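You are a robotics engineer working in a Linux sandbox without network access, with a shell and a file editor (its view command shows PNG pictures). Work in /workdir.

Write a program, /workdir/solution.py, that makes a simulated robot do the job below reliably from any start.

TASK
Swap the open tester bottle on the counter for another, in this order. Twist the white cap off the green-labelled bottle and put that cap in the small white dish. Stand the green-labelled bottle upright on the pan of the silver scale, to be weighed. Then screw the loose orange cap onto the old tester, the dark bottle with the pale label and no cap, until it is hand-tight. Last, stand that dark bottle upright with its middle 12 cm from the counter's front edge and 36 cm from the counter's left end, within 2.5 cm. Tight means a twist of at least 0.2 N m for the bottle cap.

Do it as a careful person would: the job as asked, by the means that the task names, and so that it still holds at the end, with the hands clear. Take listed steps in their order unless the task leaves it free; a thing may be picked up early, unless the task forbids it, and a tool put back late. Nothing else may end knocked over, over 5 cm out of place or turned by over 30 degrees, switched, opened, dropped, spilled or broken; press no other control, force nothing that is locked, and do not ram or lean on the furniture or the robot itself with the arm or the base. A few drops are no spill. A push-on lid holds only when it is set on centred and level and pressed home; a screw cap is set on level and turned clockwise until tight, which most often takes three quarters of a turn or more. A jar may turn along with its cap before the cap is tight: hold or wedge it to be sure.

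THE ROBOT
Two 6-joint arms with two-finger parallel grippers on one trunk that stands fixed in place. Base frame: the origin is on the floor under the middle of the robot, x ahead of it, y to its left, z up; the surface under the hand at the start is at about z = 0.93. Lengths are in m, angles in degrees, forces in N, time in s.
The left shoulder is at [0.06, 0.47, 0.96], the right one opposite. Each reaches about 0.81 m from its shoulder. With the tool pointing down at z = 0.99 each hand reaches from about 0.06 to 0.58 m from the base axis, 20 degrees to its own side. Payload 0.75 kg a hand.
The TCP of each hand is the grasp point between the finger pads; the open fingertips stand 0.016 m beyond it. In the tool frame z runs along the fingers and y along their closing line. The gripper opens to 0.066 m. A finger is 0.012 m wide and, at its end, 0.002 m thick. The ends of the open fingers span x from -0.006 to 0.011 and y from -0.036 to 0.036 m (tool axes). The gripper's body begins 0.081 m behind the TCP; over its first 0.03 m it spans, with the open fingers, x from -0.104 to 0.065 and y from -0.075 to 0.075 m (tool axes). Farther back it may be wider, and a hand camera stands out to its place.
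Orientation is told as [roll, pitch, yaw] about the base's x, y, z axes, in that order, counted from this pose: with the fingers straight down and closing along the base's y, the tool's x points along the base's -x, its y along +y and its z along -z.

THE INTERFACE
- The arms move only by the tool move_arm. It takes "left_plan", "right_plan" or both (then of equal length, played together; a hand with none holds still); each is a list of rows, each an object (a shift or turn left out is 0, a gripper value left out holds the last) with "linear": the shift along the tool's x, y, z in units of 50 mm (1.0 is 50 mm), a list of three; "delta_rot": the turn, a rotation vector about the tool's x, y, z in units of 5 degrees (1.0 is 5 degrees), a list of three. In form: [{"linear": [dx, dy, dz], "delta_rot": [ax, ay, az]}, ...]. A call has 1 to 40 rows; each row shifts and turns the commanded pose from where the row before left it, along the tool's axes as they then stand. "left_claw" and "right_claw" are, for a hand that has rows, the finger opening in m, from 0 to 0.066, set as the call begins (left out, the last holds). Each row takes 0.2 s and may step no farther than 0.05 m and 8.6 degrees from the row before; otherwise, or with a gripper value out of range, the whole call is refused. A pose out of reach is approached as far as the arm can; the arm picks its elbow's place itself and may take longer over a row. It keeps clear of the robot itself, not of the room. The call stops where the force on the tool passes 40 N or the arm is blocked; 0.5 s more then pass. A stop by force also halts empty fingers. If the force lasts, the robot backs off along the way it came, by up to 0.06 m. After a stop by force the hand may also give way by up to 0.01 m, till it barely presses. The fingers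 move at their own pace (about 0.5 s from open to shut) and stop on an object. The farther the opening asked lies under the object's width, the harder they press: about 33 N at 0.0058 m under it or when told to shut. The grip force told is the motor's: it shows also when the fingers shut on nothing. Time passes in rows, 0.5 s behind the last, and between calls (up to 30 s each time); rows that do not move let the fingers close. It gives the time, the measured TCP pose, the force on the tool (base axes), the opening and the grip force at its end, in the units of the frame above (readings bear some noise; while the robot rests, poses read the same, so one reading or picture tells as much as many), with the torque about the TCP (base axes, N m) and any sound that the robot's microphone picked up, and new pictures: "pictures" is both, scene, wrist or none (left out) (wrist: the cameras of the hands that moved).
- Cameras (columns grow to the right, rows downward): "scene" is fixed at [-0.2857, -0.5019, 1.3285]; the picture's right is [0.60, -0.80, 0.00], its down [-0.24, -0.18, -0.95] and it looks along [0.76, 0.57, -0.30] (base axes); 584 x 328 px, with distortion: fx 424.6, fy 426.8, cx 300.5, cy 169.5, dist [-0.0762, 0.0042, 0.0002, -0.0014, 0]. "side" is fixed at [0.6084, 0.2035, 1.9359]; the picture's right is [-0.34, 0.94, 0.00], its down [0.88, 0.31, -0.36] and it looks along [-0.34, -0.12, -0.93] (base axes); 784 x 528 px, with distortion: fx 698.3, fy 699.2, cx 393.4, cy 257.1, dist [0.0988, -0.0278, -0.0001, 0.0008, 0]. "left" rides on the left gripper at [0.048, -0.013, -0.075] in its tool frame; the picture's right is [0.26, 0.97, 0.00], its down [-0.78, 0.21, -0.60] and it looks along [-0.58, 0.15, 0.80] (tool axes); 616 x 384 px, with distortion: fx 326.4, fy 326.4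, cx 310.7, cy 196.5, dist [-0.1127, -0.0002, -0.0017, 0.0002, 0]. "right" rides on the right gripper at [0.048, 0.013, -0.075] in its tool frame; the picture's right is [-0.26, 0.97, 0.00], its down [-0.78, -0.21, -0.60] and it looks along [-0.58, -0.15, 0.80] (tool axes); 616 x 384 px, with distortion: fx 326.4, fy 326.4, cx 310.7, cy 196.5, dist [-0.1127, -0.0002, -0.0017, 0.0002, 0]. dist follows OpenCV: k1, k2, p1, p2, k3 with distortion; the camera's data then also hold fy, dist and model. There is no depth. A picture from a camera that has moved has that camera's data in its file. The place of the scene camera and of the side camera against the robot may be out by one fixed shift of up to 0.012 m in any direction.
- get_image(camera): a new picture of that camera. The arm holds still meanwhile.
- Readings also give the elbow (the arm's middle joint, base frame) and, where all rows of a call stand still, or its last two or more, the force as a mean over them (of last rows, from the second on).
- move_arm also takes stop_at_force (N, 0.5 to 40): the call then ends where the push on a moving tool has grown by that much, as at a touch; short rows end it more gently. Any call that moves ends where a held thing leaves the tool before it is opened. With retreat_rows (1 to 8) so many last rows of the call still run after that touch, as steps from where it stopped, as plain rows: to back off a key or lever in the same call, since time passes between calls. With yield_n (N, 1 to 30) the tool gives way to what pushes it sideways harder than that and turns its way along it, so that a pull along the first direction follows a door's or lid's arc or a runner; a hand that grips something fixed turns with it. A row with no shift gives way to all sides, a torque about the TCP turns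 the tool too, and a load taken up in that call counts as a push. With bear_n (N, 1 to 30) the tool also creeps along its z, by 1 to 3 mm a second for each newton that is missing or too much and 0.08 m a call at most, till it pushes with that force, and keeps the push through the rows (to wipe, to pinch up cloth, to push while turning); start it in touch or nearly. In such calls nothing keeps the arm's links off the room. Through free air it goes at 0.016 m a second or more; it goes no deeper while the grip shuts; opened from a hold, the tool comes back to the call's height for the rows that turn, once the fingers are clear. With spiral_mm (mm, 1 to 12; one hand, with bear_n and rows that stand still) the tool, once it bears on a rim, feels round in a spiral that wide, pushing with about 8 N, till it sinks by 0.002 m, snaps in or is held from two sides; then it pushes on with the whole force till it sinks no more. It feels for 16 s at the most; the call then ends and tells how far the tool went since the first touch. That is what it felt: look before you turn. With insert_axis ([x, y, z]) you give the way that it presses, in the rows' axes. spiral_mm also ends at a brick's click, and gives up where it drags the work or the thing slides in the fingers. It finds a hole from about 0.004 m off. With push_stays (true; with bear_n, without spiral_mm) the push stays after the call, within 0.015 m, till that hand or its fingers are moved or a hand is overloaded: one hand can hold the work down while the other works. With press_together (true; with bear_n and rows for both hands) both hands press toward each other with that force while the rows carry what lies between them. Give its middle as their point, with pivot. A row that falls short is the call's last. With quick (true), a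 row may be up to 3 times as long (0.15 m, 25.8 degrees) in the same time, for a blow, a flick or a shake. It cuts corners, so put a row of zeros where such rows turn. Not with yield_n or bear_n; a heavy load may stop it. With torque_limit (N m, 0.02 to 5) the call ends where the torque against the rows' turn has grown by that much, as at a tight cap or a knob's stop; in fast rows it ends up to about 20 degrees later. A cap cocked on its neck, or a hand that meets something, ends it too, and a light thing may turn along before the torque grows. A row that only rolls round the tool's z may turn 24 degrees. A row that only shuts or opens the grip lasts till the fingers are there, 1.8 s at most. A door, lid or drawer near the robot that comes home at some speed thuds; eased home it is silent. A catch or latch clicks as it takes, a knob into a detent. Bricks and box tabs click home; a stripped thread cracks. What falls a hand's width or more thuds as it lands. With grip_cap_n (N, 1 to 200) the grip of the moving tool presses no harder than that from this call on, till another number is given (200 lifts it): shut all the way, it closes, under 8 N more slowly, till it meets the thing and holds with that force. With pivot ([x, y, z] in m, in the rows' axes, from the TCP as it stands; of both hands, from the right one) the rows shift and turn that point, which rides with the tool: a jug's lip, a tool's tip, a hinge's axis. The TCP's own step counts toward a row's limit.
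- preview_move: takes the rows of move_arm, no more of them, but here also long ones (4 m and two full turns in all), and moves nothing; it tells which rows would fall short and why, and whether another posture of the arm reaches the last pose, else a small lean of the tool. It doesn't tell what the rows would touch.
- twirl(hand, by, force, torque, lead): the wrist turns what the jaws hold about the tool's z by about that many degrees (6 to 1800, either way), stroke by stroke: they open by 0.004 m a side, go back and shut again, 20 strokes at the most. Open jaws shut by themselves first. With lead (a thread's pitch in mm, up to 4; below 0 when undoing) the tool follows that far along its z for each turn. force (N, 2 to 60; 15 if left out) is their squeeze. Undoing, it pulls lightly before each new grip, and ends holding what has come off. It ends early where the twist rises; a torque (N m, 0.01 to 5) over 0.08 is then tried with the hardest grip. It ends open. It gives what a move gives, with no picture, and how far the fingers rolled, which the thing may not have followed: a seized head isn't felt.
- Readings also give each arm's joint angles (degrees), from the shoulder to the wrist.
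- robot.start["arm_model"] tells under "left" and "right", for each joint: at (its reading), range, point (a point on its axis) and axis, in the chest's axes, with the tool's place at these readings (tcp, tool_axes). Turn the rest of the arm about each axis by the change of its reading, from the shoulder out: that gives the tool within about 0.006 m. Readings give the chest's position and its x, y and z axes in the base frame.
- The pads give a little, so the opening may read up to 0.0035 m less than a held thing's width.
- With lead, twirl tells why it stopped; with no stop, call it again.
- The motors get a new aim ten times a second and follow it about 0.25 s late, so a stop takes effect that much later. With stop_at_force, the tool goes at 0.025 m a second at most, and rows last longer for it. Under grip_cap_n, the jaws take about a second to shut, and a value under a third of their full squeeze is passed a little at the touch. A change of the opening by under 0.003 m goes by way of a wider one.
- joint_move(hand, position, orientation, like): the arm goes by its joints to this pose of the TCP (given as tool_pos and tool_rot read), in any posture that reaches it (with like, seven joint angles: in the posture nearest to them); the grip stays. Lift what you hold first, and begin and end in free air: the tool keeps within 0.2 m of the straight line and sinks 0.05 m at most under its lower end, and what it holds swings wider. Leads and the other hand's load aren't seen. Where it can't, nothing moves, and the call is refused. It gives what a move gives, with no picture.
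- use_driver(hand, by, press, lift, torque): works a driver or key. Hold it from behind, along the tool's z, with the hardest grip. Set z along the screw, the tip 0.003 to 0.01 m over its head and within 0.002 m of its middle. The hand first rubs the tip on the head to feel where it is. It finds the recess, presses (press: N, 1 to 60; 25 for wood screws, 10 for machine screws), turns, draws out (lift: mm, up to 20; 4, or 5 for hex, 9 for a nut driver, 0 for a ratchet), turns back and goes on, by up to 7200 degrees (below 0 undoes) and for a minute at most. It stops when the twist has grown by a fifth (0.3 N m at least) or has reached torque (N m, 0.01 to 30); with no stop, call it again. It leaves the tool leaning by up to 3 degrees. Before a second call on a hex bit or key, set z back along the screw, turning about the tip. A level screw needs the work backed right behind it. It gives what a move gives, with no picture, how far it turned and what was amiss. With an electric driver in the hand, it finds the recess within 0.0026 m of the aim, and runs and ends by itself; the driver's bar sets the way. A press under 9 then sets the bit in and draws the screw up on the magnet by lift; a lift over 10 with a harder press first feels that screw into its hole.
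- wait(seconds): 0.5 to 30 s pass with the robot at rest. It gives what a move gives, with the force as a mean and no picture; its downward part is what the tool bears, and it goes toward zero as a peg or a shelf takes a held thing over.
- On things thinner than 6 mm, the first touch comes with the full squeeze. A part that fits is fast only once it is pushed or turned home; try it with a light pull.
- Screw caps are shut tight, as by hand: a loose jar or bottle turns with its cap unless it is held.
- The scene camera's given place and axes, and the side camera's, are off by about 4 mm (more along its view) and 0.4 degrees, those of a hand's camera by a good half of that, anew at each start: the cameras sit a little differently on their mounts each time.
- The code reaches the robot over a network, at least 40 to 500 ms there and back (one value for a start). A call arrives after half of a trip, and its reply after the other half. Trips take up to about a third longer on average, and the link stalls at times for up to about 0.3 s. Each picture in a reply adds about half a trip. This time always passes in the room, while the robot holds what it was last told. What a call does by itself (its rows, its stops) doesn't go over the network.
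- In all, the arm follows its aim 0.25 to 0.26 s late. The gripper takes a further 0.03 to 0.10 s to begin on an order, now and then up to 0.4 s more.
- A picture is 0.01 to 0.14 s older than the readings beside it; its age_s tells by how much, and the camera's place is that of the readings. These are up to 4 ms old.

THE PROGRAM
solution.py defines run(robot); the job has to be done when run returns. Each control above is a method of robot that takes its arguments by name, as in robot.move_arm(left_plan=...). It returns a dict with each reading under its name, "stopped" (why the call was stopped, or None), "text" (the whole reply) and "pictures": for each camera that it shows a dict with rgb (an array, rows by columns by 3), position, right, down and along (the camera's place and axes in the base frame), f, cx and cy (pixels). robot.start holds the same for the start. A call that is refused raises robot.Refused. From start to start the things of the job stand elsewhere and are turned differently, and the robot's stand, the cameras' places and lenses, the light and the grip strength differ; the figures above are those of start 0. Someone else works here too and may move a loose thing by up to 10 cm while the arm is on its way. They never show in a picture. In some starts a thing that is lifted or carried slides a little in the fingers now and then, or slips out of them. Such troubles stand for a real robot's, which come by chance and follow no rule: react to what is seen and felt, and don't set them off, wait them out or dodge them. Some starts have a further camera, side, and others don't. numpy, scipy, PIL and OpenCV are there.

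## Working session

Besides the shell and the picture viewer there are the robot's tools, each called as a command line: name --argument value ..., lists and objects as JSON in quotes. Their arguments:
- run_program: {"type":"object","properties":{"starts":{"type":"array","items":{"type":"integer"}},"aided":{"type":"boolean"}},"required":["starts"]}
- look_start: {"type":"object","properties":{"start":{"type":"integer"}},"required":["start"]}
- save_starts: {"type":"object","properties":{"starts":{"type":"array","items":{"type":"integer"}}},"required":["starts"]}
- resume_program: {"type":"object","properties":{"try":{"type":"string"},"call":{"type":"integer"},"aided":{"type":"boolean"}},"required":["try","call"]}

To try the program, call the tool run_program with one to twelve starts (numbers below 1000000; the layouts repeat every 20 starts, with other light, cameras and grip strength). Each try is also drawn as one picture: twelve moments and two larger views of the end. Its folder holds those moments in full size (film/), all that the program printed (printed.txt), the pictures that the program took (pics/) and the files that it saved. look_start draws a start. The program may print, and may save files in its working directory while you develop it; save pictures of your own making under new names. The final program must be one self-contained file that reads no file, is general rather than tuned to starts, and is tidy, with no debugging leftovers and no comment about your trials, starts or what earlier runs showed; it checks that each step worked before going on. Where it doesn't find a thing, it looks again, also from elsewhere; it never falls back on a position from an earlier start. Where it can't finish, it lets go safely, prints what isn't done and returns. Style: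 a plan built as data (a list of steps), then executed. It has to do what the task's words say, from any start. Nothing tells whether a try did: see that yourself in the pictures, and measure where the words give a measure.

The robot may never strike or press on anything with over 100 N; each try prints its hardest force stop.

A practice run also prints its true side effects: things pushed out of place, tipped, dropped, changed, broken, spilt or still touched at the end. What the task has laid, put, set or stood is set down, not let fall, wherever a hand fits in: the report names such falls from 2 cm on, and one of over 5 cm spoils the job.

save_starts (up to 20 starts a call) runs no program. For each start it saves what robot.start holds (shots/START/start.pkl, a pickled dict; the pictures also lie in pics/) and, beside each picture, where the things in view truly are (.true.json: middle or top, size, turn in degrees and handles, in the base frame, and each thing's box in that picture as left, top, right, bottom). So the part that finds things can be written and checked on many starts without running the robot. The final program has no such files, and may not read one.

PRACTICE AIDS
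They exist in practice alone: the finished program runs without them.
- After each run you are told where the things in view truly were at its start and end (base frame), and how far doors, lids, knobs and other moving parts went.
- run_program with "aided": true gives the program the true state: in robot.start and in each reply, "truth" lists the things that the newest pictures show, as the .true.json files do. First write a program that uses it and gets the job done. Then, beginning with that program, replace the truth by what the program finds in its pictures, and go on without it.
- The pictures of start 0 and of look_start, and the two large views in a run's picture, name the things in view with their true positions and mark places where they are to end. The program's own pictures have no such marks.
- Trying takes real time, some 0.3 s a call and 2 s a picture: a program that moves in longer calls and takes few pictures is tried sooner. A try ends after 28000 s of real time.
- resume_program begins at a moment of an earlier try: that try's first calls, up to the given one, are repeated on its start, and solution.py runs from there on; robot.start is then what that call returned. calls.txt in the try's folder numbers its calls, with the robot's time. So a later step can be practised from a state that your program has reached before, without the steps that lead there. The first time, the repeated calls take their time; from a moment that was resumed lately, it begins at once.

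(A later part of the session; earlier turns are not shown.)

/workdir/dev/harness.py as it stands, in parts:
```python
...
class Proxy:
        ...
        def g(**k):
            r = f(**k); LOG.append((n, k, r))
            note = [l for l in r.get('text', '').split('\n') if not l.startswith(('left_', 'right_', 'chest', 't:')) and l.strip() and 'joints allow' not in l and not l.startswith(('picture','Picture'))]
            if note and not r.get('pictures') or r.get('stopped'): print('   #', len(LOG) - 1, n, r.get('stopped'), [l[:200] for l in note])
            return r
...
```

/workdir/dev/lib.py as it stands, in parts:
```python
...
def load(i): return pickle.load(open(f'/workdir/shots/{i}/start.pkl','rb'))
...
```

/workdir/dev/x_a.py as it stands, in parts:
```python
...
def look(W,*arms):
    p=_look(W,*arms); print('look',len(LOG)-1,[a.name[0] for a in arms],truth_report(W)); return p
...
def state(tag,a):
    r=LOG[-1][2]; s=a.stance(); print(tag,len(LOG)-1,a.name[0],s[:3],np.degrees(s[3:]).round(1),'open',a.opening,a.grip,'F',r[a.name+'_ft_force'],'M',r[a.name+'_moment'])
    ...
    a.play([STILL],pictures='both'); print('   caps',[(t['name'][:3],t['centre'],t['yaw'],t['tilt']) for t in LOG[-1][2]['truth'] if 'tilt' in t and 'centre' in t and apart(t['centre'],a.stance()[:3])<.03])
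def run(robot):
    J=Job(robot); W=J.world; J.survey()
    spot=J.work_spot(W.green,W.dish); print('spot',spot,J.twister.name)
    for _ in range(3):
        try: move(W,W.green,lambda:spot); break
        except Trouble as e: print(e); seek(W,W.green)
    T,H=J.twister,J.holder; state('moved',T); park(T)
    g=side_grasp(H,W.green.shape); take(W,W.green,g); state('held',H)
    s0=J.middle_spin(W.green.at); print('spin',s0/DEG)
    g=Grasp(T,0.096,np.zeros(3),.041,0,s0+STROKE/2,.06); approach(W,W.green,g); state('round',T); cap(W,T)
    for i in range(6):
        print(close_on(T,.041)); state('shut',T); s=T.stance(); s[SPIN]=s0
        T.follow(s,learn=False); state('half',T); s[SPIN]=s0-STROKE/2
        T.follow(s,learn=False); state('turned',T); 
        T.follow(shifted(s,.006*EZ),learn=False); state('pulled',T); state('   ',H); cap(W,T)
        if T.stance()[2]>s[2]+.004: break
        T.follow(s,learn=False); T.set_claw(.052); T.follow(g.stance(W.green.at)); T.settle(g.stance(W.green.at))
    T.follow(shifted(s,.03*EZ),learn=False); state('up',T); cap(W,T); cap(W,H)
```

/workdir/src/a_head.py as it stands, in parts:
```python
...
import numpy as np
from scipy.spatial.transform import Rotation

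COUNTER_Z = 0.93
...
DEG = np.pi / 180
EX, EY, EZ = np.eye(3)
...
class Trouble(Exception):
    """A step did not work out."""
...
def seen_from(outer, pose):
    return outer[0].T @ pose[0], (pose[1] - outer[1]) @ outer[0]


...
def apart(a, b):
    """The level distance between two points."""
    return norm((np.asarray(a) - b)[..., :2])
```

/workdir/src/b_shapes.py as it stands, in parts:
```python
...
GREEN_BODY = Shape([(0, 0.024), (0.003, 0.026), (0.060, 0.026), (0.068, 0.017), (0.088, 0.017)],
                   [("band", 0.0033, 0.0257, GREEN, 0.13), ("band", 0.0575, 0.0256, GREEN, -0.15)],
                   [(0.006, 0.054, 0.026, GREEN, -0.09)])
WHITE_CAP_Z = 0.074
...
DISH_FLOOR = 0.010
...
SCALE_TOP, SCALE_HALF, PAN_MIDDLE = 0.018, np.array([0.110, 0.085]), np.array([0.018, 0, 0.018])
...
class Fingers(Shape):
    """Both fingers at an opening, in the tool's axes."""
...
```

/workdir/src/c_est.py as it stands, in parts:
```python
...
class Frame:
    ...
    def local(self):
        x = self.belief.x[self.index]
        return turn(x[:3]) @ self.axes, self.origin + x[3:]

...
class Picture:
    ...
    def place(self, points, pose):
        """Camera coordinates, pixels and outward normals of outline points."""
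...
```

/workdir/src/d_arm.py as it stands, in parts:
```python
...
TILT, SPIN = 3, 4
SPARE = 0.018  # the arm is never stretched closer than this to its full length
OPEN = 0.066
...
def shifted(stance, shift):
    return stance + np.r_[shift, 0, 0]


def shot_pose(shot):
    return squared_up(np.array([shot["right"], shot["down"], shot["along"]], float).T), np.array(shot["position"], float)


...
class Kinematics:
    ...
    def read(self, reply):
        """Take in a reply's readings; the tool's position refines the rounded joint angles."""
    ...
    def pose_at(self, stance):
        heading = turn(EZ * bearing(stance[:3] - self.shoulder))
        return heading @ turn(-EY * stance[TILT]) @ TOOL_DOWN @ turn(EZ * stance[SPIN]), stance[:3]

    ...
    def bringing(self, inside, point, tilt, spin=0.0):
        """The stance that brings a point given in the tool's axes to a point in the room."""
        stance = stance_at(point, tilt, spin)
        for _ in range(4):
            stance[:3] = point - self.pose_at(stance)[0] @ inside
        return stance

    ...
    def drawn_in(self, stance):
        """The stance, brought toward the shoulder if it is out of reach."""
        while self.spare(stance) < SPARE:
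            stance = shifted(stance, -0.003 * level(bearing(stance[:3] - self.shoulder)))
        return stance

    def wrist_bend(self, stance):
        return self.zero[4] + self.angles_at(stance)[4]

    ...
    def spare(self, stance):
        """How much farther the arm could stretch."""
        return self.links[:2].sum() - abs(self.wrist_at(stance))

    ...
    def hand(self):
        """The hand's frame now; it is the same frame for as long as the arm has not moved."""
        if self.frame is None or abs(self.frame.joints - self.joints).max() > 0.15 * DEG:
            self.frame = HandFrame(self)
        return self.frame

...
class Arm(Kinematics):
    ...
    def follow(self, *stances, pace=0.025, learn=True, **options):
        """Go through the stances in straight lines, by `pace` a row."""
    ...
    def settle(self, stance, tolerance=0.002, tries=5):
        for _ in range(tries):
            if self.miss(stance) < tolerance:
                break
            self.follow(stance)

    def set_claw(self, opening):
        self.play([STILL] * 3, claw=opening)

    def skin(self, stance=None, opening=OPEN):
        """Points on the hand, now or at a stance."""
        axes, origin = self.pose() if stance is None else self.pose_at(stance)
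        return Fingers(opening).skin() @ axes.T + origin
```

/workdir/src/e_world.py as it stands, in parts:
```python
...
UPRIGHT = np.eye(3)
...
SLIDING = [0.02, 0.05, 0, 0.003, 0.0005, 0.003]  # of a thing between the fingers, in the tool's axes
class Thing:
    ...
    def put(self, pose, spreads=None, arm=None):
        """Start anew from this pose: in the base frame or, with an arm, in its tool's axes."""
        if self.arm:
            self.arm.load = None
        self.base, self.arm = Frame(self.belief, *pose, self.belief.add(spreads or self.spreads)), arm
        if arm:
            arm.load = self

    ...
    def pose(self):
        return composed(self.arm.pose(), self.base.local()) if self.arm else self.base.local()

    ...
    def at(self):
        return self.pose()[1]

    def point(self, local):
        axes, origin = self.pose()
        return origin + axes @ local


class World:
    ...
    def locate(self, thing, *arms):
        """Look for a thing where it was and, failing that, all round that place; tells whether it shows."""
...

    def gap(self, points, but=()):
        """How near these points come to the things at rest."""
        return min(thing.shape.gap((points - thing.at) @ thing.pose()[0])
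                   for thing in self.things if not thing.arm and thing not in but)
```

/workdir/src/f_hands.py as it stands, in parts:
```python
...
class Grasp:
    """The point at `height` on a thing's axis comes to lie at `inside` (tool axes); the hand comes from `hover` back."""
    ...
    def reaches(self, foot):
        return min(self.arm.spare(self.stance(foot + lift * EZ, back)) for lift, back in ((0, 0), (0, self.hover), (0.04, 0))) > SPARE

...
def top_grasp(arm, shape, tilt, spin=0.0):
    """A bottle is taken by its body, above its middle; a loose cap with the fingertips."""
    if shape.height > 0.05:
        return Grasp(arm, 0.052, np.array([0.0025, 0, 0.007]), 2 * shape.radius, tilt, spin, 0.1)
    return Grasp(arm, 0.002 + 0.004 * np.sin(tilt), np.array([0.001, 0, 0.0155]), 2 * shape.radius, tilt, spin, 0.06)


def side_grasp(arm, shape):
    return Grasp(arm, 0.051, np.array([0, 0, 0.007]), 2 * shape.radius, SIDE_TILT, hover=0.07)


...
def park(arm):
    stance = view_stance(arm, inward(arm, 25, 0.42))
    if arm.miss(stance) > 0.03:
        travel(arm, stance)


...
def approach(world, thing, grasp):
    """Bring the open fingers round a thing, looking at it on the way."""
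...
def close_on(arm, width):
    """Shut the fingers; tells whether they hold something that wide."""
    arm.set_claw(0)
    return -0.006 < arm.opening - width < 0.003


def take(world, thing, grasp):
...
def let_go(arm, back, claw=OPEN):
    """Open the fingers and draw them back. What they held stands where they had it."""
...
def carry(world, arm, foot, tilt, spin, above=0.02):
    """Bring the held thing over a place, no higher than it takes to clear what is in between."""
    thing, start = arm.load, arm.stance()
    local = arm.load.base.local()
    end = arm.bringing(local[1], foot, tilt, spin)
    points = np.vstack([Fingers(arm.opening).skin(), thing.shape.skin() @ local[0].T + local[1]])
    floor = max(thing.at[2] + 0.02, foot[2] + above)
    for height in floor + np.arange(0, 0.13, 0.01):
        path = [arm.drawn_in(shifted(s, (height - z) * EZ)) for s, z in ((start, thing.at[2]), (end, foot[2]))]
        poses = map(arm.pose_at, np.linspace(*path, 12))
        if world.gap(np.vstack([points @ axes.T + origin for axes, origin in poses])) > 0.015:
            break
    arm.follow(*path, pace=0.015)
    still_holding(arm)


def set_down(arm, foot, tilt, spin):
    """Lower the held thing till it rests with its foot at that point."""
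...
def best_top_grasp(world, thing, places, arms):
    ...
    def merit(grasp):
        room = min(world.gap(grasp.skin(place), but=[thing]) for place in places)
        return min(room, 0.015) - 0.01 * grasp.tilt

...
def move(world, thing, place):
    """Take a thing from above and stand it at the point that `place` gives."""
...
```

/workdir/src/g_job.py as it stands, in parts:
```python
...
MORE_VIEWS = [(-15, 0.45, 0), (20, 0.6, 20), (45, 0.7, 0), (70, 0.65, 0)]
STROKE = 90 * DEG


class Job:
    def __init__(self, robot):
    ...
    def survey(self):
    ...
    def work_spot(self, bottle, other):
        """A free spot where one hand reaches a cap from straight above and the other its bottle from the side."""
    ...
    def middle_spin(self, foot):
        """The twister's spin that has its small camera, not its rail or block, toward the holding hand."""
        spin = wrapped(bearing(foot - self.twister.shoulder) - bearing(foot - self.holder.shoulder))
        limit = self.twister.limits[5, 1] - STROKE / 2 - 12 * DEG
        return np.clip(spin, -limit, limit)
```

View /workdir/v/a.png

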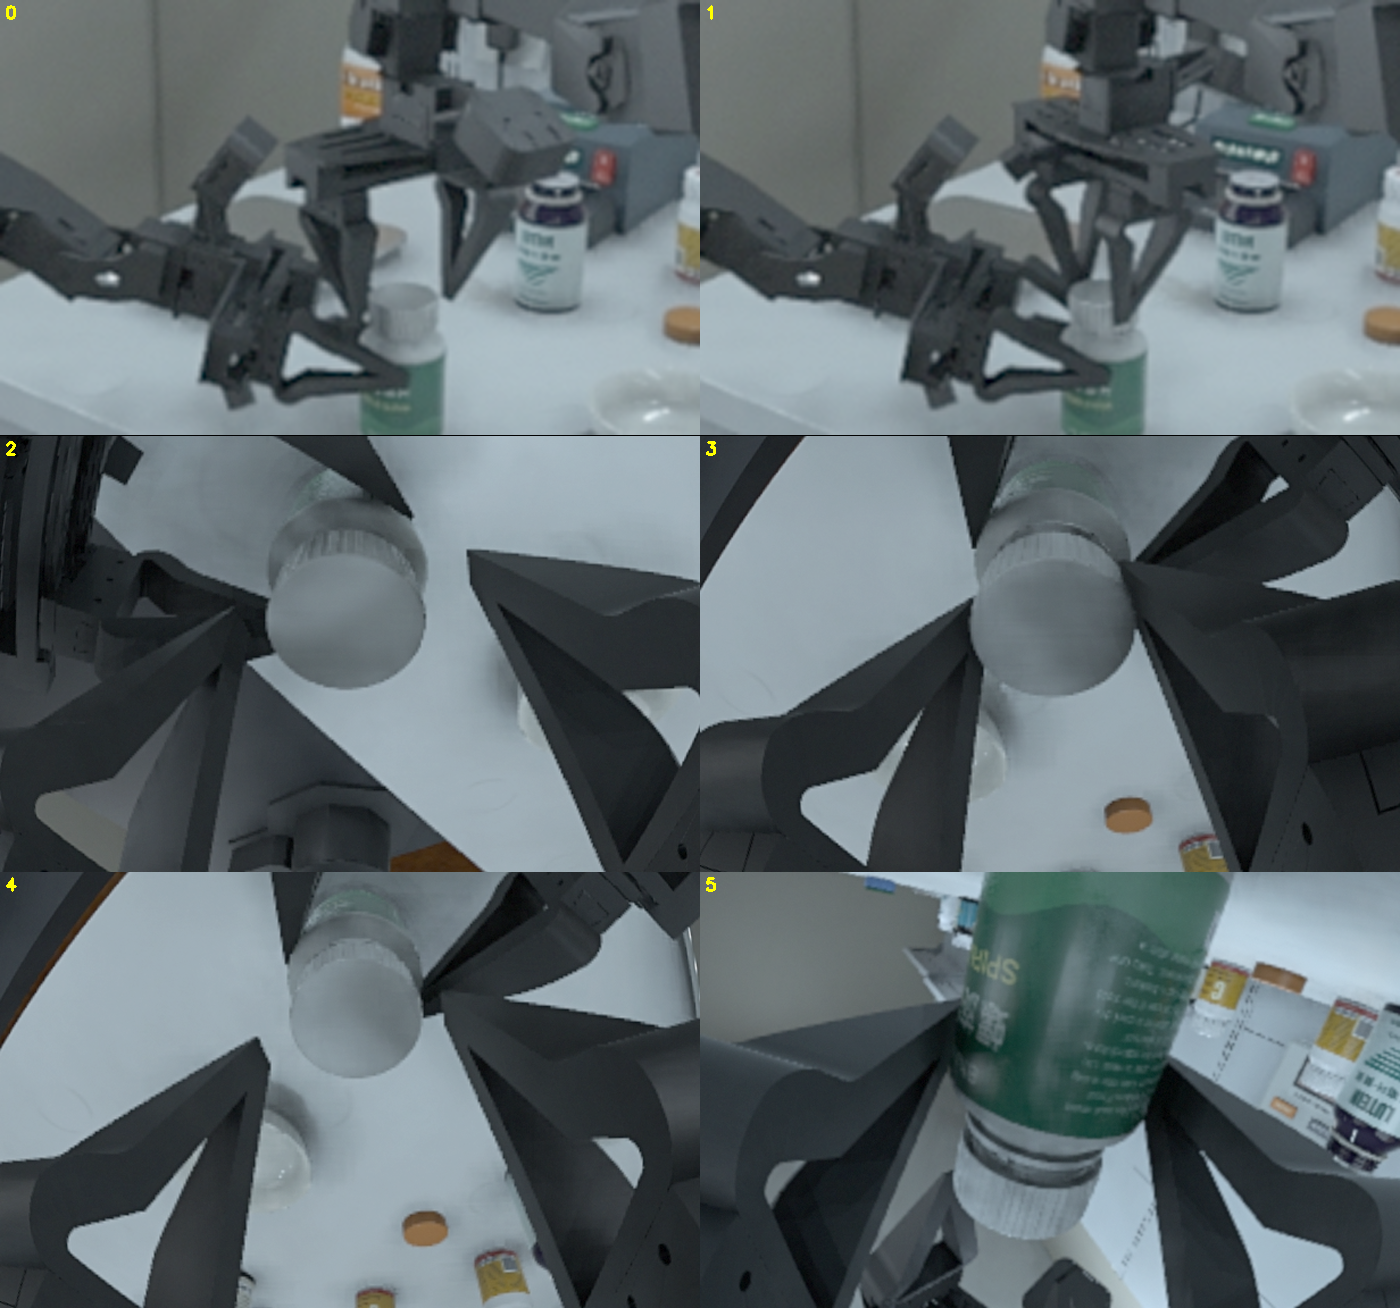

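```bash
cd /workdir; python3 - <<'E'
s=open('src/e_world.py').read()
s=s[:s.index("    def gap(self, points")]+'''    def gap(self, points, but=(), arm=None):
        """How near these points come to the other things and, if they are an arm's, to the other hand."""
        gaps = [thing.shape.gap(seen_from(thing.pose(), (UPRIGHT, points))[1]) for thing in self.things if thing not in but]
        return min(gaps + [cdist(points, other.skin()).min() for other in self.arms if arm and other is not arm and other.load])
'''
open('src/e_world.py','w').write(s)
s=open('src/a_head.py').read()
s=s.replace("from scipy.spatial.transform","from scipy.spatial.distance import cdist\nfrom scipy.spatial.transform")
open('src/a_head.py','w').write(s)
s=open('src/d_arm.py').read()
s=s.replace('''    def skin(self, stance=None, opening=OPEN):
        """Points on the hand, now or at a stance."""
        axes, origin = self.pose() if stance is None else self.pose_at(stance)
        return Fingers(opening).skin() @ axes.T + origin
''','''    def skin(self, stance=None):
        """Points on the hand and on what it holds, now or at a stance."""
        axes, origin = self.pose() if stance is None else self.pose_at(stance)
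        points = Fingers(self.opening if self.load else OPEN).skin()
        if self.load:
            turned, foot = self.load.base.local()
            points = np.vstack([points, self.load.shape.skin() @ turned.T + foot])
        return points @ axes.T + origin
''')
s=s.replace('''def shot_pose(''','''def spun(stance, spin):
    return np.r_[stance[:SPIN], spin]


def shot_pose(''')
open('src/d_arm.py','w').write(s)
s=open('src/f_hands.py').read()
old=s[s.index("    local = arm.load.base.local()"):s.index("    arm.follow(*path, pace")]
new='''    end = arm.bringing(thing.base.local()[1], foot, tilt, spin)
    for height in max(thing.at[2] + 0.02, foot[2] + above) + np.arange(0, 0.13, 0.01):
        path = [arm.drawn_in(shifted(s, (height - z) * EZ)) for s, z in ((start, thing.at[2]), (end, foot[2]))]
        if world.gap(np.vstack([arm.skin(between) for between in np.linspace(*path, 14)]), [thing], arm) > 0.012:
            break
'''
s=s.replace(old,new)
s=s.replace("room = min(world.gap(grasp.skin(place), but=[thing]) for place in places)","room = min(world.gap(grasp.skin(place), [thing], grasp.arm) for place in places)")
open('src/f_hands.py','w').write(s)
s=open('src/g_job.py').read()
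s=s.replace("STROKE = 90 * DEG\n","STROKE = 90 * DEG\nTHREAD_RISE = 0.0045  # how far a cap rises from tight to free\nCAP_WIDTH = 0.041\n")
s+='''
    def bring_to_work(self, bottle, other):
        spot = self.work_spot(bottle, other)
        park(move(self.world, bottle, lambda: spot))

    def hold(self, bottle):
        park(self.twister)
        take(self.world, bottle, side_grasp(self.holder, bottle.shape))

    def cap_grasp(self, bottle, height, way):
        """The twister's grasp at the start of a stroke; `way` is 1 to tighten and -1 to undo."""
        return Grasp(self.twister, height, np.zeros(3), CAP_WIDTH, 0, self.middle_spin(bottle.at) - way * STROKE / 2, 0.06)

    def stroke(self, grasp, way, **options):
        arm = grasp.arm
        arm.follow(spun(arm.stance(), grasp.spin + way * STROKE), learn=False, **options)

    def regrip(self, bottle, grasp):
        arm = grasp.arm
        arm.set_claw(grasp.width + 0.012)
        arm.follow(grasp.stance(bottle.at))
        arm.settle(grasp.stance(bottle.at), 0.0018, 3)
        if not close_on(arm, grasp.width):
            raise Trouble(f"the fingers lost the cap of the {bottle.name}")

    def comes_off(self):
        """Pull lightly: a free cap lets the twister rise and leaves the holder behind."""
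        twister, holder = self.twister, self.holder
        stance, held_at = twister.stance(), holder.stance()[2]
        twister.follow(shifted(stance, 0.012 * EZ), pace=0.004, learn=False)
        free = (twister.stance()[2] - stance[2]) - (holder.stance()[2] - held_at) > 0.006
        if not free:
            twister.follow(stance, pace=0.004, learn=False)
        return free

    def uncap(self):
        world, bottle, arm = self.world, self.world.green, self.twister
        grasp = self.cap_grasp(bottle, 0.097, -1)
        approach(world, bottle, grasp)
        for count in range(1, 15):
            self.regrip(bottle, grasp)
            self.stroke(grasp, -1)
            cap = seen_from(arm.pose(), (UPRIGHT, bottle.point((WHITE_CAP_Z + THREAD_RISE) * EZ)))
            if count >= 6 and self.comes_off():
                bottle.shape = GREEN_BODY
                world.white.put((cap[0], cap[1] * EZ), SLIDING, arm)
                return
        raise Trouble("the white cap does not come off")

    def cap_to_dish(self):
        world, arm = self.world, self.twister

        def floor():
            return world.dish.point(DISH_FLOOR * EZ)

        inside = world.white.base.local()[1]
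        stances = [arm.bringing(inside, floor(), tilt, spin) for tilt in np.arange(0, 36, 3) * DEG
                   for spin in np.arange(-90, 91, 30) * DEG]
        stances = [stance for stance in stances if arm.spare(shifted(stance, 0.05 * EZ)) > SPARE]
        best = max(stances, key=lambda s: min(world.gap(arm.skin(s), [world.white, world.dish], arm), 0.03)
                   - 0.1 * s[TILT] - 0.002 * abs(s[SPIN]))
        carry(world, arm, floor(), *best[TILT:], above=0.045)
        world.locate(world.dish, arm)
        set_down(arm, floor(), *best[TILT:])
        let_go(arm, 0.08, CAP_WIDTH + 0.01)
        world.locate(world.white, arm)
        park(arm)

    def stand(self, bottle, place):
        """Stand the held bottle at a place: by the holder if it can, else by a new grasp from above."""
        world, arm = self.world, self.holder
        grasp = side_grasp(arm, bottle.shape)
        if grasp.reaches(place()) and arm.wrist_bend(grasp.stance(place() + 0.03 * EZ)) < -4 * DEG \\
                and world.gap(grasp.skin(place()), [bottle, world.scale]) > 0.012:
            carry(world, arm, place(), grasp.tilt, 0)
            set_down(arm, place(), grasp.tilt, 0)
            let_go(arm, grasp.hover)
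        else:
            let_go(arm, grasp.hover)
            arm = move(world, bottle, place)
        park(arm)

    def fetch_cap(self):
        """If the twister can't take the loose cap from straight above, bring it nearer."""
        world, cap = self.world, self.world.orange
        grasp = top_grasp(self.twister, cap.shape, 0)
        if not grasp.reaches(cap.at):
            spots = [world.counter.point(np.array([x, -y, 0])) for x in np.arange(0.06, 0.36, 0.02) for y in np.arange(0.06, 0.9, 0.02)]
            spots = [spot for spot in spots if 0.35 < apart(spot, self.twister.shoulder) < 0.49 and apart(spot, world.dark.at) > 0.14
                     and apart(spot, self.holder.shoulder) > apart(world.dark.at, self.holder.shoulder)]
            spot = max(spots, key=lambda s: min(world.gap(grasp.skin(s), [cap]), world.gap(cap.shape.skin() + s, [cap]), 0.025)
                       - 0.05 * apart(s, cap.at))
            park(move(world, cap, lambda: spot))

    def set_cap_on(self):
        world, arm, cap, bottle = self.world, self.twister, self.world.orange, self.world.dark
        take(world, cap, top_grasp(arm, cap.shape, 0))
        spin = self.cap_grasp(bottle, 0, 1).spin

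        def over_neck(height):
            return arm.bringing(cap.base.local()[1], bottle.point((bottle.shape.height + height) * EZ), 0, spin)

        carry(world, arm, bottle.point(bottle.shape.height * EZ), 0, spin, above=0.03)
        world.look(arm, self.holder)
        arm.follow(over_neck(0.008), pace=0.008)
        world.look(arm, self.holder)
        arm.settle(over_neck(0.005), 0.0012, 6)
        self.report("over", over_neck(0))
        arm.follow(over_neck(-0.011), pace=0.003, learn=False)
        self.report("down", over_neck(0))
'''
open('src/g_job.py','w').write(s)
s=open('dev/x_a.py').read()
open('dev/hooks.py','w').write(s[:s.index('def run(')])
open('dev/x_a.py','w').write('''
def report(J,tag,st):
    a=J.twister; print(tag,((a.stance()-st)[:3]*1e3).round(1),J.world.orange.base.local()[1]*1e3,J.world.orange.base.local()[0][:,2]/DEG); state(tag,a); cap(J.world,a)
Job.report=report
def run(robot):
    J=Job(robot); W=J.world; J.survey()
    J.bring_to_work(W.green,W.dish); J.hold(W.green); J.uncap(); state('off',J.twister); J.cap_to_dish()
    J.stand(W.green,lambda:W.scale.point(PAN_MIDDLE))
    J.bring_to_work(W.dark,W.orange); J.fetch_cap(); J.hold(W.dark); J.set_cap_on()
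    T=J.twister; g=J.cap_grasp(W.dark,T.stance()[2]-COUNTER_Z,1); W.orange.put(W.orange.pose())
    for i in range(8):
        out=[]
        for k in range(1,7):
            T.follow(spun(T.stance(),g.spin+k*STROKE/6),learn=False); out.append(float(T.moment[2]))
            if T.moment[2]>.4: break
        print(out); state('stroke',T); cap(W,T)
        if T.moment[2]>.4: break
        J.regrip(W.dark,g)
    T.set_claw(.06); cap(W,T)
''')
E
python3 dev/mk.py all hooks x_a harness
```

```text
(no output)
```

run_program --starts '[0,3]' --aided true

```text
start 0: the program ran to its end; ended at 367 s after 205 calls; force stops 0; side effects: lutein row is still touched; picture: runs/010_start0/film.png
truly, at the start (base frame, m): spirulina bottle middle [0.45, -0.06, 0.974], turned -90.0 degrees; bottle cap middle [0.45, -0.06, 1.013], turned -90.0 degrees; sample dish middle [0.396, -0.262, 0.947], turned 54.0 degrees; scale pan top [0.498, 0.12, 0.948], turned -90.0 degrees; lutein bottle middle [0.56, -0.1, 0.979], turned -90.0 degrees; stocking counter top [0.61, -0.501, 0.93], turned -90.0 degrees; scale tare button middle [0.394, 0.065, 0.949], slid to -0.0 (shut 0.0, open 0.002); bottle cap middle [0.57, -0.21, 0.936], turned -90.0 degrees; bottle cap middle [0.545, -0.45, 1.036], turned -30.0 degrees; collagen bottle middle [0.545, -0.45, 0.987], turned -30.0 degrees; bottle cap middle [0.675, -0.18, 1.008], turned 66.0 degrees; scale middle [0.48, 0.12, 0.939], turned -90.0 degrees; bottle cap middle [0.67, -0.33, 1.008], turned -80.0 degrees; sample bottle middle [0.675, -0.18, 0.971], turned 66.0 degrees; sample bottle middle [0.67, -0.33, 0.971], turned -80.0 degrees
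truly, at the end (base frame, m): spirulina bottle middle [0.5, 0.119, 0.992], turned -57.0 degrees; bottle cap middle [0.395, -0.261, 0.946], turned 146.0 degrees; sample dish middle [0.396, -0.261, 0.947], turned 54.0 degrees; scale pan top [0.498, 0.12, 0.948], turned -90.0 degrees; lutein bottle middle [0.294, -0.114, 0.979], turned -73.0 degrees; stocking counter top [0.61, -0.501, 0.93], turned -90.0 degrees; bottle cap middle [0.294, -0.114, 1.025], turned 136.0 degrees; scale tare button middle [0.394, 0.065, 0.949], slid to -0.0 (shut 0.0, open 0.002); scale middle [0.48, 0.12, 0.939], turned -90.0 degrees; cards drawer middle [0.469, -0.04, 0.729], slid to 0.0 (shut 0.0, open 0.4); bottle cap middle [0.675, -0.18, 1.008], turned 66.0 degrees; sample bottle middle [0.675, -0.18, 0.971], turned 66.0 degrees; bottle cap middle [0.545, -0.45, 1.036], turned -30.0 degrees; printer power switch middle [0.712, -0.074, 0.992], turned to 12.0 degrees (shut -12.0, open 12.0); collagen bottle middle [0.545, -0.45, 0.987], turned -30.0 degrees; bottle cap middle [0.67, -0.33, 1.008], turned -80.0 degrees
truly, parts that move: scale tare button slides from 0 (shut) to 2 (open) mm: -0 at the start, -0 to -0 on the way, -0 at the end; printer power switch turns from -12 (shut) to 12 (open) degrees: 12 at the start, 12 to 12 on the way, 12 at the end; print button slides from 0 (shut) to 3 (open) mm: -0 at the start, -0 to -0 on the way, -0 at the end; cards drawer slides from 0 (shut) to 400 (open) mm: 0 at the start, 0 to 0 on the way, 0 at the end; spray bottle trigger turns from 0 (shut) to 20 (open) degrees: -0 at the start, -0 to -0 on the way, -0 at the end
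3. -1. -0.] t0 ora* [ 1. -0.  1.] t0
look 131 ['l'] gre [6. 3. 0.] t0 whi [ 4. -1.  3.] t0 dis [ 3. -1.  0.] t0 dar* [ 3. -1. -0.] t0 ora [ 1. -0.  1.] t0
look 135 ['r'] gre [6. 3. 0.] t0 whi [ 4. -1.  3.] t0 dis [ 3. -0.  0.] t0 dar [ 3.  0. -0.] t0 ora* [ 2. -0.  1.] t0
look 137 ['r'] gre [6. 3. 0.] t0 whi [ 4. -1.  3.] t0 dis [ 3. -0.  0.] t0 dar [ 3.  0. -0.] t0 ora* [ 2. -0.  1.] t0
look 141 ['r', 'l'] gre [6. 3. 0.] t0 whi [ 4. -1.  3.] t0 dis [ 3. -0.  0.] t0 dar* [ 3.  1. -2.] t0 ora* [ 2.  0. -5.] t1
look 143 ['r', 'l'] gre [6. 3. 0.] t0 whi [ 4. -1.  3.] t0 dis [ 3. -0.  0.] t0 dar* [ 3.  1. -2.] t0 ora* [ 2.  1. -5.] t1
over [-1.5 -1.2  1.1] [ 1.475  0.282 18.447] [  0.469   0.396 -57.292]
over 149 r [ 0.298 -0.114  1.045] [-0.8 72.9] open 0.0397 33.6 F [1.4, 2.2, 0.7] M [0.29, -0.32, 0.0]
   caps [('lut', [0.295, -0.114, 0.979], -73.0, 1), ('bot', [0.294, -0.115, 1.031], -136.0, 1)]
down [-1.1 -0.9 -0.8] [ 1.475  0.282 18.447] [  0.469   0.396 -57.292]
down 151 r [ 0.296 -0.115  1.043] [ 1.  72.9] open 0.0397 32.8 F [8.7, 13.0, 13.9] M [-0.9, 0.72, -0.02]
   caps [('lut', [0.293, -0.114, 0.979], -73.0, 1), ('bot', [0.293, -0.115, 1.029], -136.0, 1)]
[0.09, 0.09, 0.08, 0.05, 0.07, 0.1]
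stroke 158 r [ 0.295 -0.116  1.042] [  1.2 162.9] open 0.0397 32.9 F [-4.1, -6.4, -5.8] M [0.46, 0.15, 0.1]
   caps [('lut', [0.294, -0.115, 0.98], -73.0, 1), ('bot', [0.293, -0.115, 1.029], 134.0, 1)]
[0.09, 0.11, 0.1, 0.09, 0.08, 0.11]
stroke 170 r [ 0.3   -0.113  1.041] [ -0.1 162.9] open 0.0395 32.7 F [-9.2, -15.3, -1.1] M [0.27, -0.27, 0.11]
   caps [('lut', [0.297, -0.113, 0.979], -73.0, 0), ('bot', [0.297, -0.113, 1.027], 44.0, 0)]
[0.1, 0.06, 0.08, 0.07, 0.1, 0.09]
stroke 181 r [ 0.3   -0.111  1.039] [ -0.4 162.9] open 0.04 33.3 F [-7.2, -11.3, 0.5] M [0.07, -0.18, 0.09]
   caps [('lut', [0.297, -0.113, 0.979], -73.0, 1), ('bot', [0.297, -0.113, 1.026], -45.0, 1)]
[0.08, 0.07, 0.07, 0.08, 0.08, 0.08]
stroke 191 r [ 0.297 -0.113  1.043] [  0.1 163.2] open 0.0396 32.9 F [-1.1, -3.7, -4.9] M [0.23, -0.53, 0.08]
   caps [('lut', [0.294, -0.115, 0.98], -73.0, 1), ('bot', [0.294, -0.114, 1.027], -135.0, 1)]
[0.06, 0.08, 0.09, 0.1, 0.27, 0.48]
stroke 202 r [ 0.297 -0.112  1.041] [ -0.3 161.8] open 0.0397 32.7 F [-9.3, -13.1, -0.4] M [0.43, -0.4, 0.48]
   caps [('lut', [0.294, -0.114, 0.979], -73.0, 0), ('bot', [0.294, -0.114, 1.025], 136.0, 0)]
   caps [('lut', [0.294, -0.114, 0.979], -73.0, 0), ('bot', [0.294, -0.114, 1.025], 136.0, 0)]
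calls 206 pics 51 cpu 24

start 3: the program ran to its end; ended at 352 s after 194 calls; force stops 0; side effects: lutein row is still touched; picture: runs/010_start3/film.png
truly, at the start (base frame, m): spirulina bottle middle [0.45, -0.16, 0.974], turned -90.0 degrees; bottle cap middle [0.45, -0.16, 1.013], turned -90.0 degrees; sample dish middle [0.32, -0.306, 0.947], turned 12.0 degrees; scale pan top [0.498, 0.02, 0.948], turned -90.0 degrees; lutein bottle middle [0.559, -0.19, 0.979], turned 11.0 degrees; stocking counter top [0.61, -0.602, 0.93], turned -90.0 degrees; scale tare button middle [0.394, -0.035, 0.949], slid to -0.0 (shut 0.0, open 0.002); bottle cap middle [0.57, -0.31, 0.936], turned -90.0 degrees; bottle cap middle [0.545, -0.55, 1.036], turned -30.0 degrees; collagen bottle middle [0.545, -0.55, 0.987], turned -30.0 degrees; bottle cap middle [0.675, -0.28, 1.008], turned 66.0 degrees; bottle cap middle [0.67, -0.43, 1.008], turned -80.0 degrees; sample bottle middle [0.675, -0.28, 0.971], turned 66.0 degrees; scale middle [0.48, 0.02, 0.939], turned -90.0 degrees
truly, at the end (base frame, m): spirulina bottle middle [0.499, 0.018, 0.992], turned -49.0 degrees; bottle cap middle [0.321, -0.302, 0.946], turned 154.0 degrees; sample dish middle [0.32, -0.306, 0.947], turned 12.0 degrees; scale pan top [0.498, 0.02, 0.948], turned -90.0 degrees; lutein bottle middle [0.291, -0.115, 0.979], turned 38.0 degrees; stocking counter top [0.61, -0.602, 0.93], turned -90.0 degrees; bottle cap middle [0.291, -0.115, 1.025], turned 146.0 degrees; scale tare button middle [0.394, -0.035, 0.949], slid to -0.0 (shut 0.0, open 0.002); scale middle [0.48, 0.02, 0.939], turned -90.0 degrees; cards drawer middle [0.469, -0.14, 0.729], slid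 to 0.0 (shut 0.0, open 0.4); bottle cap middle [0.675, -0.28, 1.008], turned 66.0 degrees; sample bottle middle [0.675, -0.28, 0.971], turned 66.0 degrees; printer power switch middle [0.712, -0.174, 0.992], turned to 12.0 degrees (shut -12.0, open 12.0); print button middle [0.74, -0.13, 1.016], slid to -0.0 (shut 0.0, open 0.003)
truly, parts that move: scale tare button slides from 0 (shut) to 2 (open) mm: -0 at the start, -0 to -0 on the way, -0 at the end; printer power switch turns from -12 (shut) to 12 (open) degrees: 12 at the start, 12 to 12 on the way, 12 at the end; print button slides from 0 (shut) to 3 (open) mm: -0 at the start, -0 to -0 on the way, -0 at the end; cards drawer slides from 0 (shut) to 400 (open) mm: 0 at the start, 0 to 0 on the way, 0 at the end; spray bottle trigger turns from 0 (shut) to 20 (open) degrees: -0 at the start, -0 to -0 on the way, -0 at the end
t0 dis [-1.  1.  0.] t0 dar* [-1.  1. -0.] t0 ora* [-1.  2.  1.] t0
look 128 ['l'] gre [2. 4. 0.] t0 whi [1. 0. 3.] t0 dis [-1.  1.  0.] t0 dar* [-1.  1. -0.] t0 ora* [-1.  2.  1.] t0
look 132 ['r'] gre [2. 4. 0.] t0 whi [1. 0. 3.] t0 dis [-1.  1.  0.] t0 dar [-2.  2. -1.] t0 ora* [-1.  2.  1.] t0
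look 134 ['r'] gre [2. 4. 0.] t0 whi [1. 0. 3.] t0 dis [-1.  1.  0.] t0 dar [-2.  1. -1.] t0 ora* [-1.  2.  1.] t0
look 138 ['r', 'l'] gre [2. 4. 0.] t0 whi [1. 0. 3.] t0 dis [-1.  1.  0.] t0 dar* [-2.  2. -3.] t0 ora* [-2. -0.  2.] t0
look 140 ['r', 'l'] gre [2. 4. 0.] t0 whi [1. 0. 3.] t0 dis [-1.  1.  0.] t0 dar* [-2.  2. -3.] t0 ora [-2. -0. -6.] t1
over [-1.  -0.2  4.5] [ 1.236  0.002 16.974] [  0.889  -0.1   -57.289]
over 141 r [ 0.291 -0.114  1.046] [-0.1 73.2] open 0.0397 33.4 F [10.6, 17.5, 6.5] M [-0.29, 0.26, 0.07]
   caps [('lut', [0.292, -0.115, 0.979], 38.0, 0), ('bot', [0.291, -0.114, 1.034], -124.0, 1)]
down [-0.6 -1.  -0.9] [ 1.236  0.002 16.974] [  0.889  -0.1   -57.289]
down 143 r [ 0.292 -0.115  1.04 ] [ 1.1 73.1] open 0.0397 33.1 F [5.3, 7.4, 26.0] M [-0.97, 0.62, -0.01]
   caps [('lut', [0.292, -0.115, 0.979], 38.0, 0), ('bot', [0.292, -0.115, 1.029], -124.0, 0)]
[0.1, 0.12, 0.07, 0.09, 0.08, 0.08]
stroke 150 r [ 0.291 -0.116  1.039] [  1. 163.] open 0.0397 33.1 F [-0.6, 0.0, 18.4] M [-0.47, 0.43, 0.08]
   caps [('lut', [0.293, -0.114, 0.979], 38.0, 0), ('bot', [0.293, -0.114, 1.028], 146.0, 0)]
[0.08, 0.03, 0.06, 0.09, 0.06, 0.07]
stroke 161 r [ 0.292 -0.113  1.036] [ -0.4 163. ] open 0.0393 33.0 F [0.6, 0.4, 4.4] M [0.08, 0.27, 0.07]
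   caps [('lut', [0.293, -0.115, 0.979], 38.0, 0), ('bot', [0.293, -0.115, 1.027], 54.0, 0)]
[0.07, 0.08, 0.12, 0.06, 0.08, 0.09]
stroke 171 r [ 0.291 -0.114  1.038] [ -0.1 162.8] open 0.0398 32.8 F [0.4, 1.8, -0.2] M [0.2, -0.24, 0.09]
   caps [('lut', [0.292, -0.116, 0.98], 38.0, 1), ('bot', [0.292, -0.115, 1.027], -35.0, 1)]
[0.1, 0.08, 0.1, 0.08, 0.08, 0.09]
stroke 181 r [ 0.291 -0.113  1.038] [ -0.3 163. ] open 0.0396 33.1 F [0.5, 1.7, 4.0] M [-0.04, 0.1, 0.09]
   caps [('lut', [0.291, -0.115, 0.979], 38.0, 0), ('bot', [0.291, -0.115, 1.025], -126.0, 0)]
[0.1, 0.09, 0.09, 0.13, 0.32, 0.55]
stroke 191 r [ 0.29  -0.114  1.038] [ -0.1 161.4] open 0.0398 33.2 F [5.0, 7.4, -1.2] M [-0.17, -0.24, 0.55]
   caps [('lut', [0.291, -0.116, 0.98], 38.0, 1), ('bot', [0.291, -0.115, 1.026], 145.0, 1)]
   caps [('lut', [0.291, -0.115, 0.979], 38.0, 1), ('bot', [0.291, -0.115, 1.025], 146.0, 1)]
calls 195 pics 51 cpu 23
```

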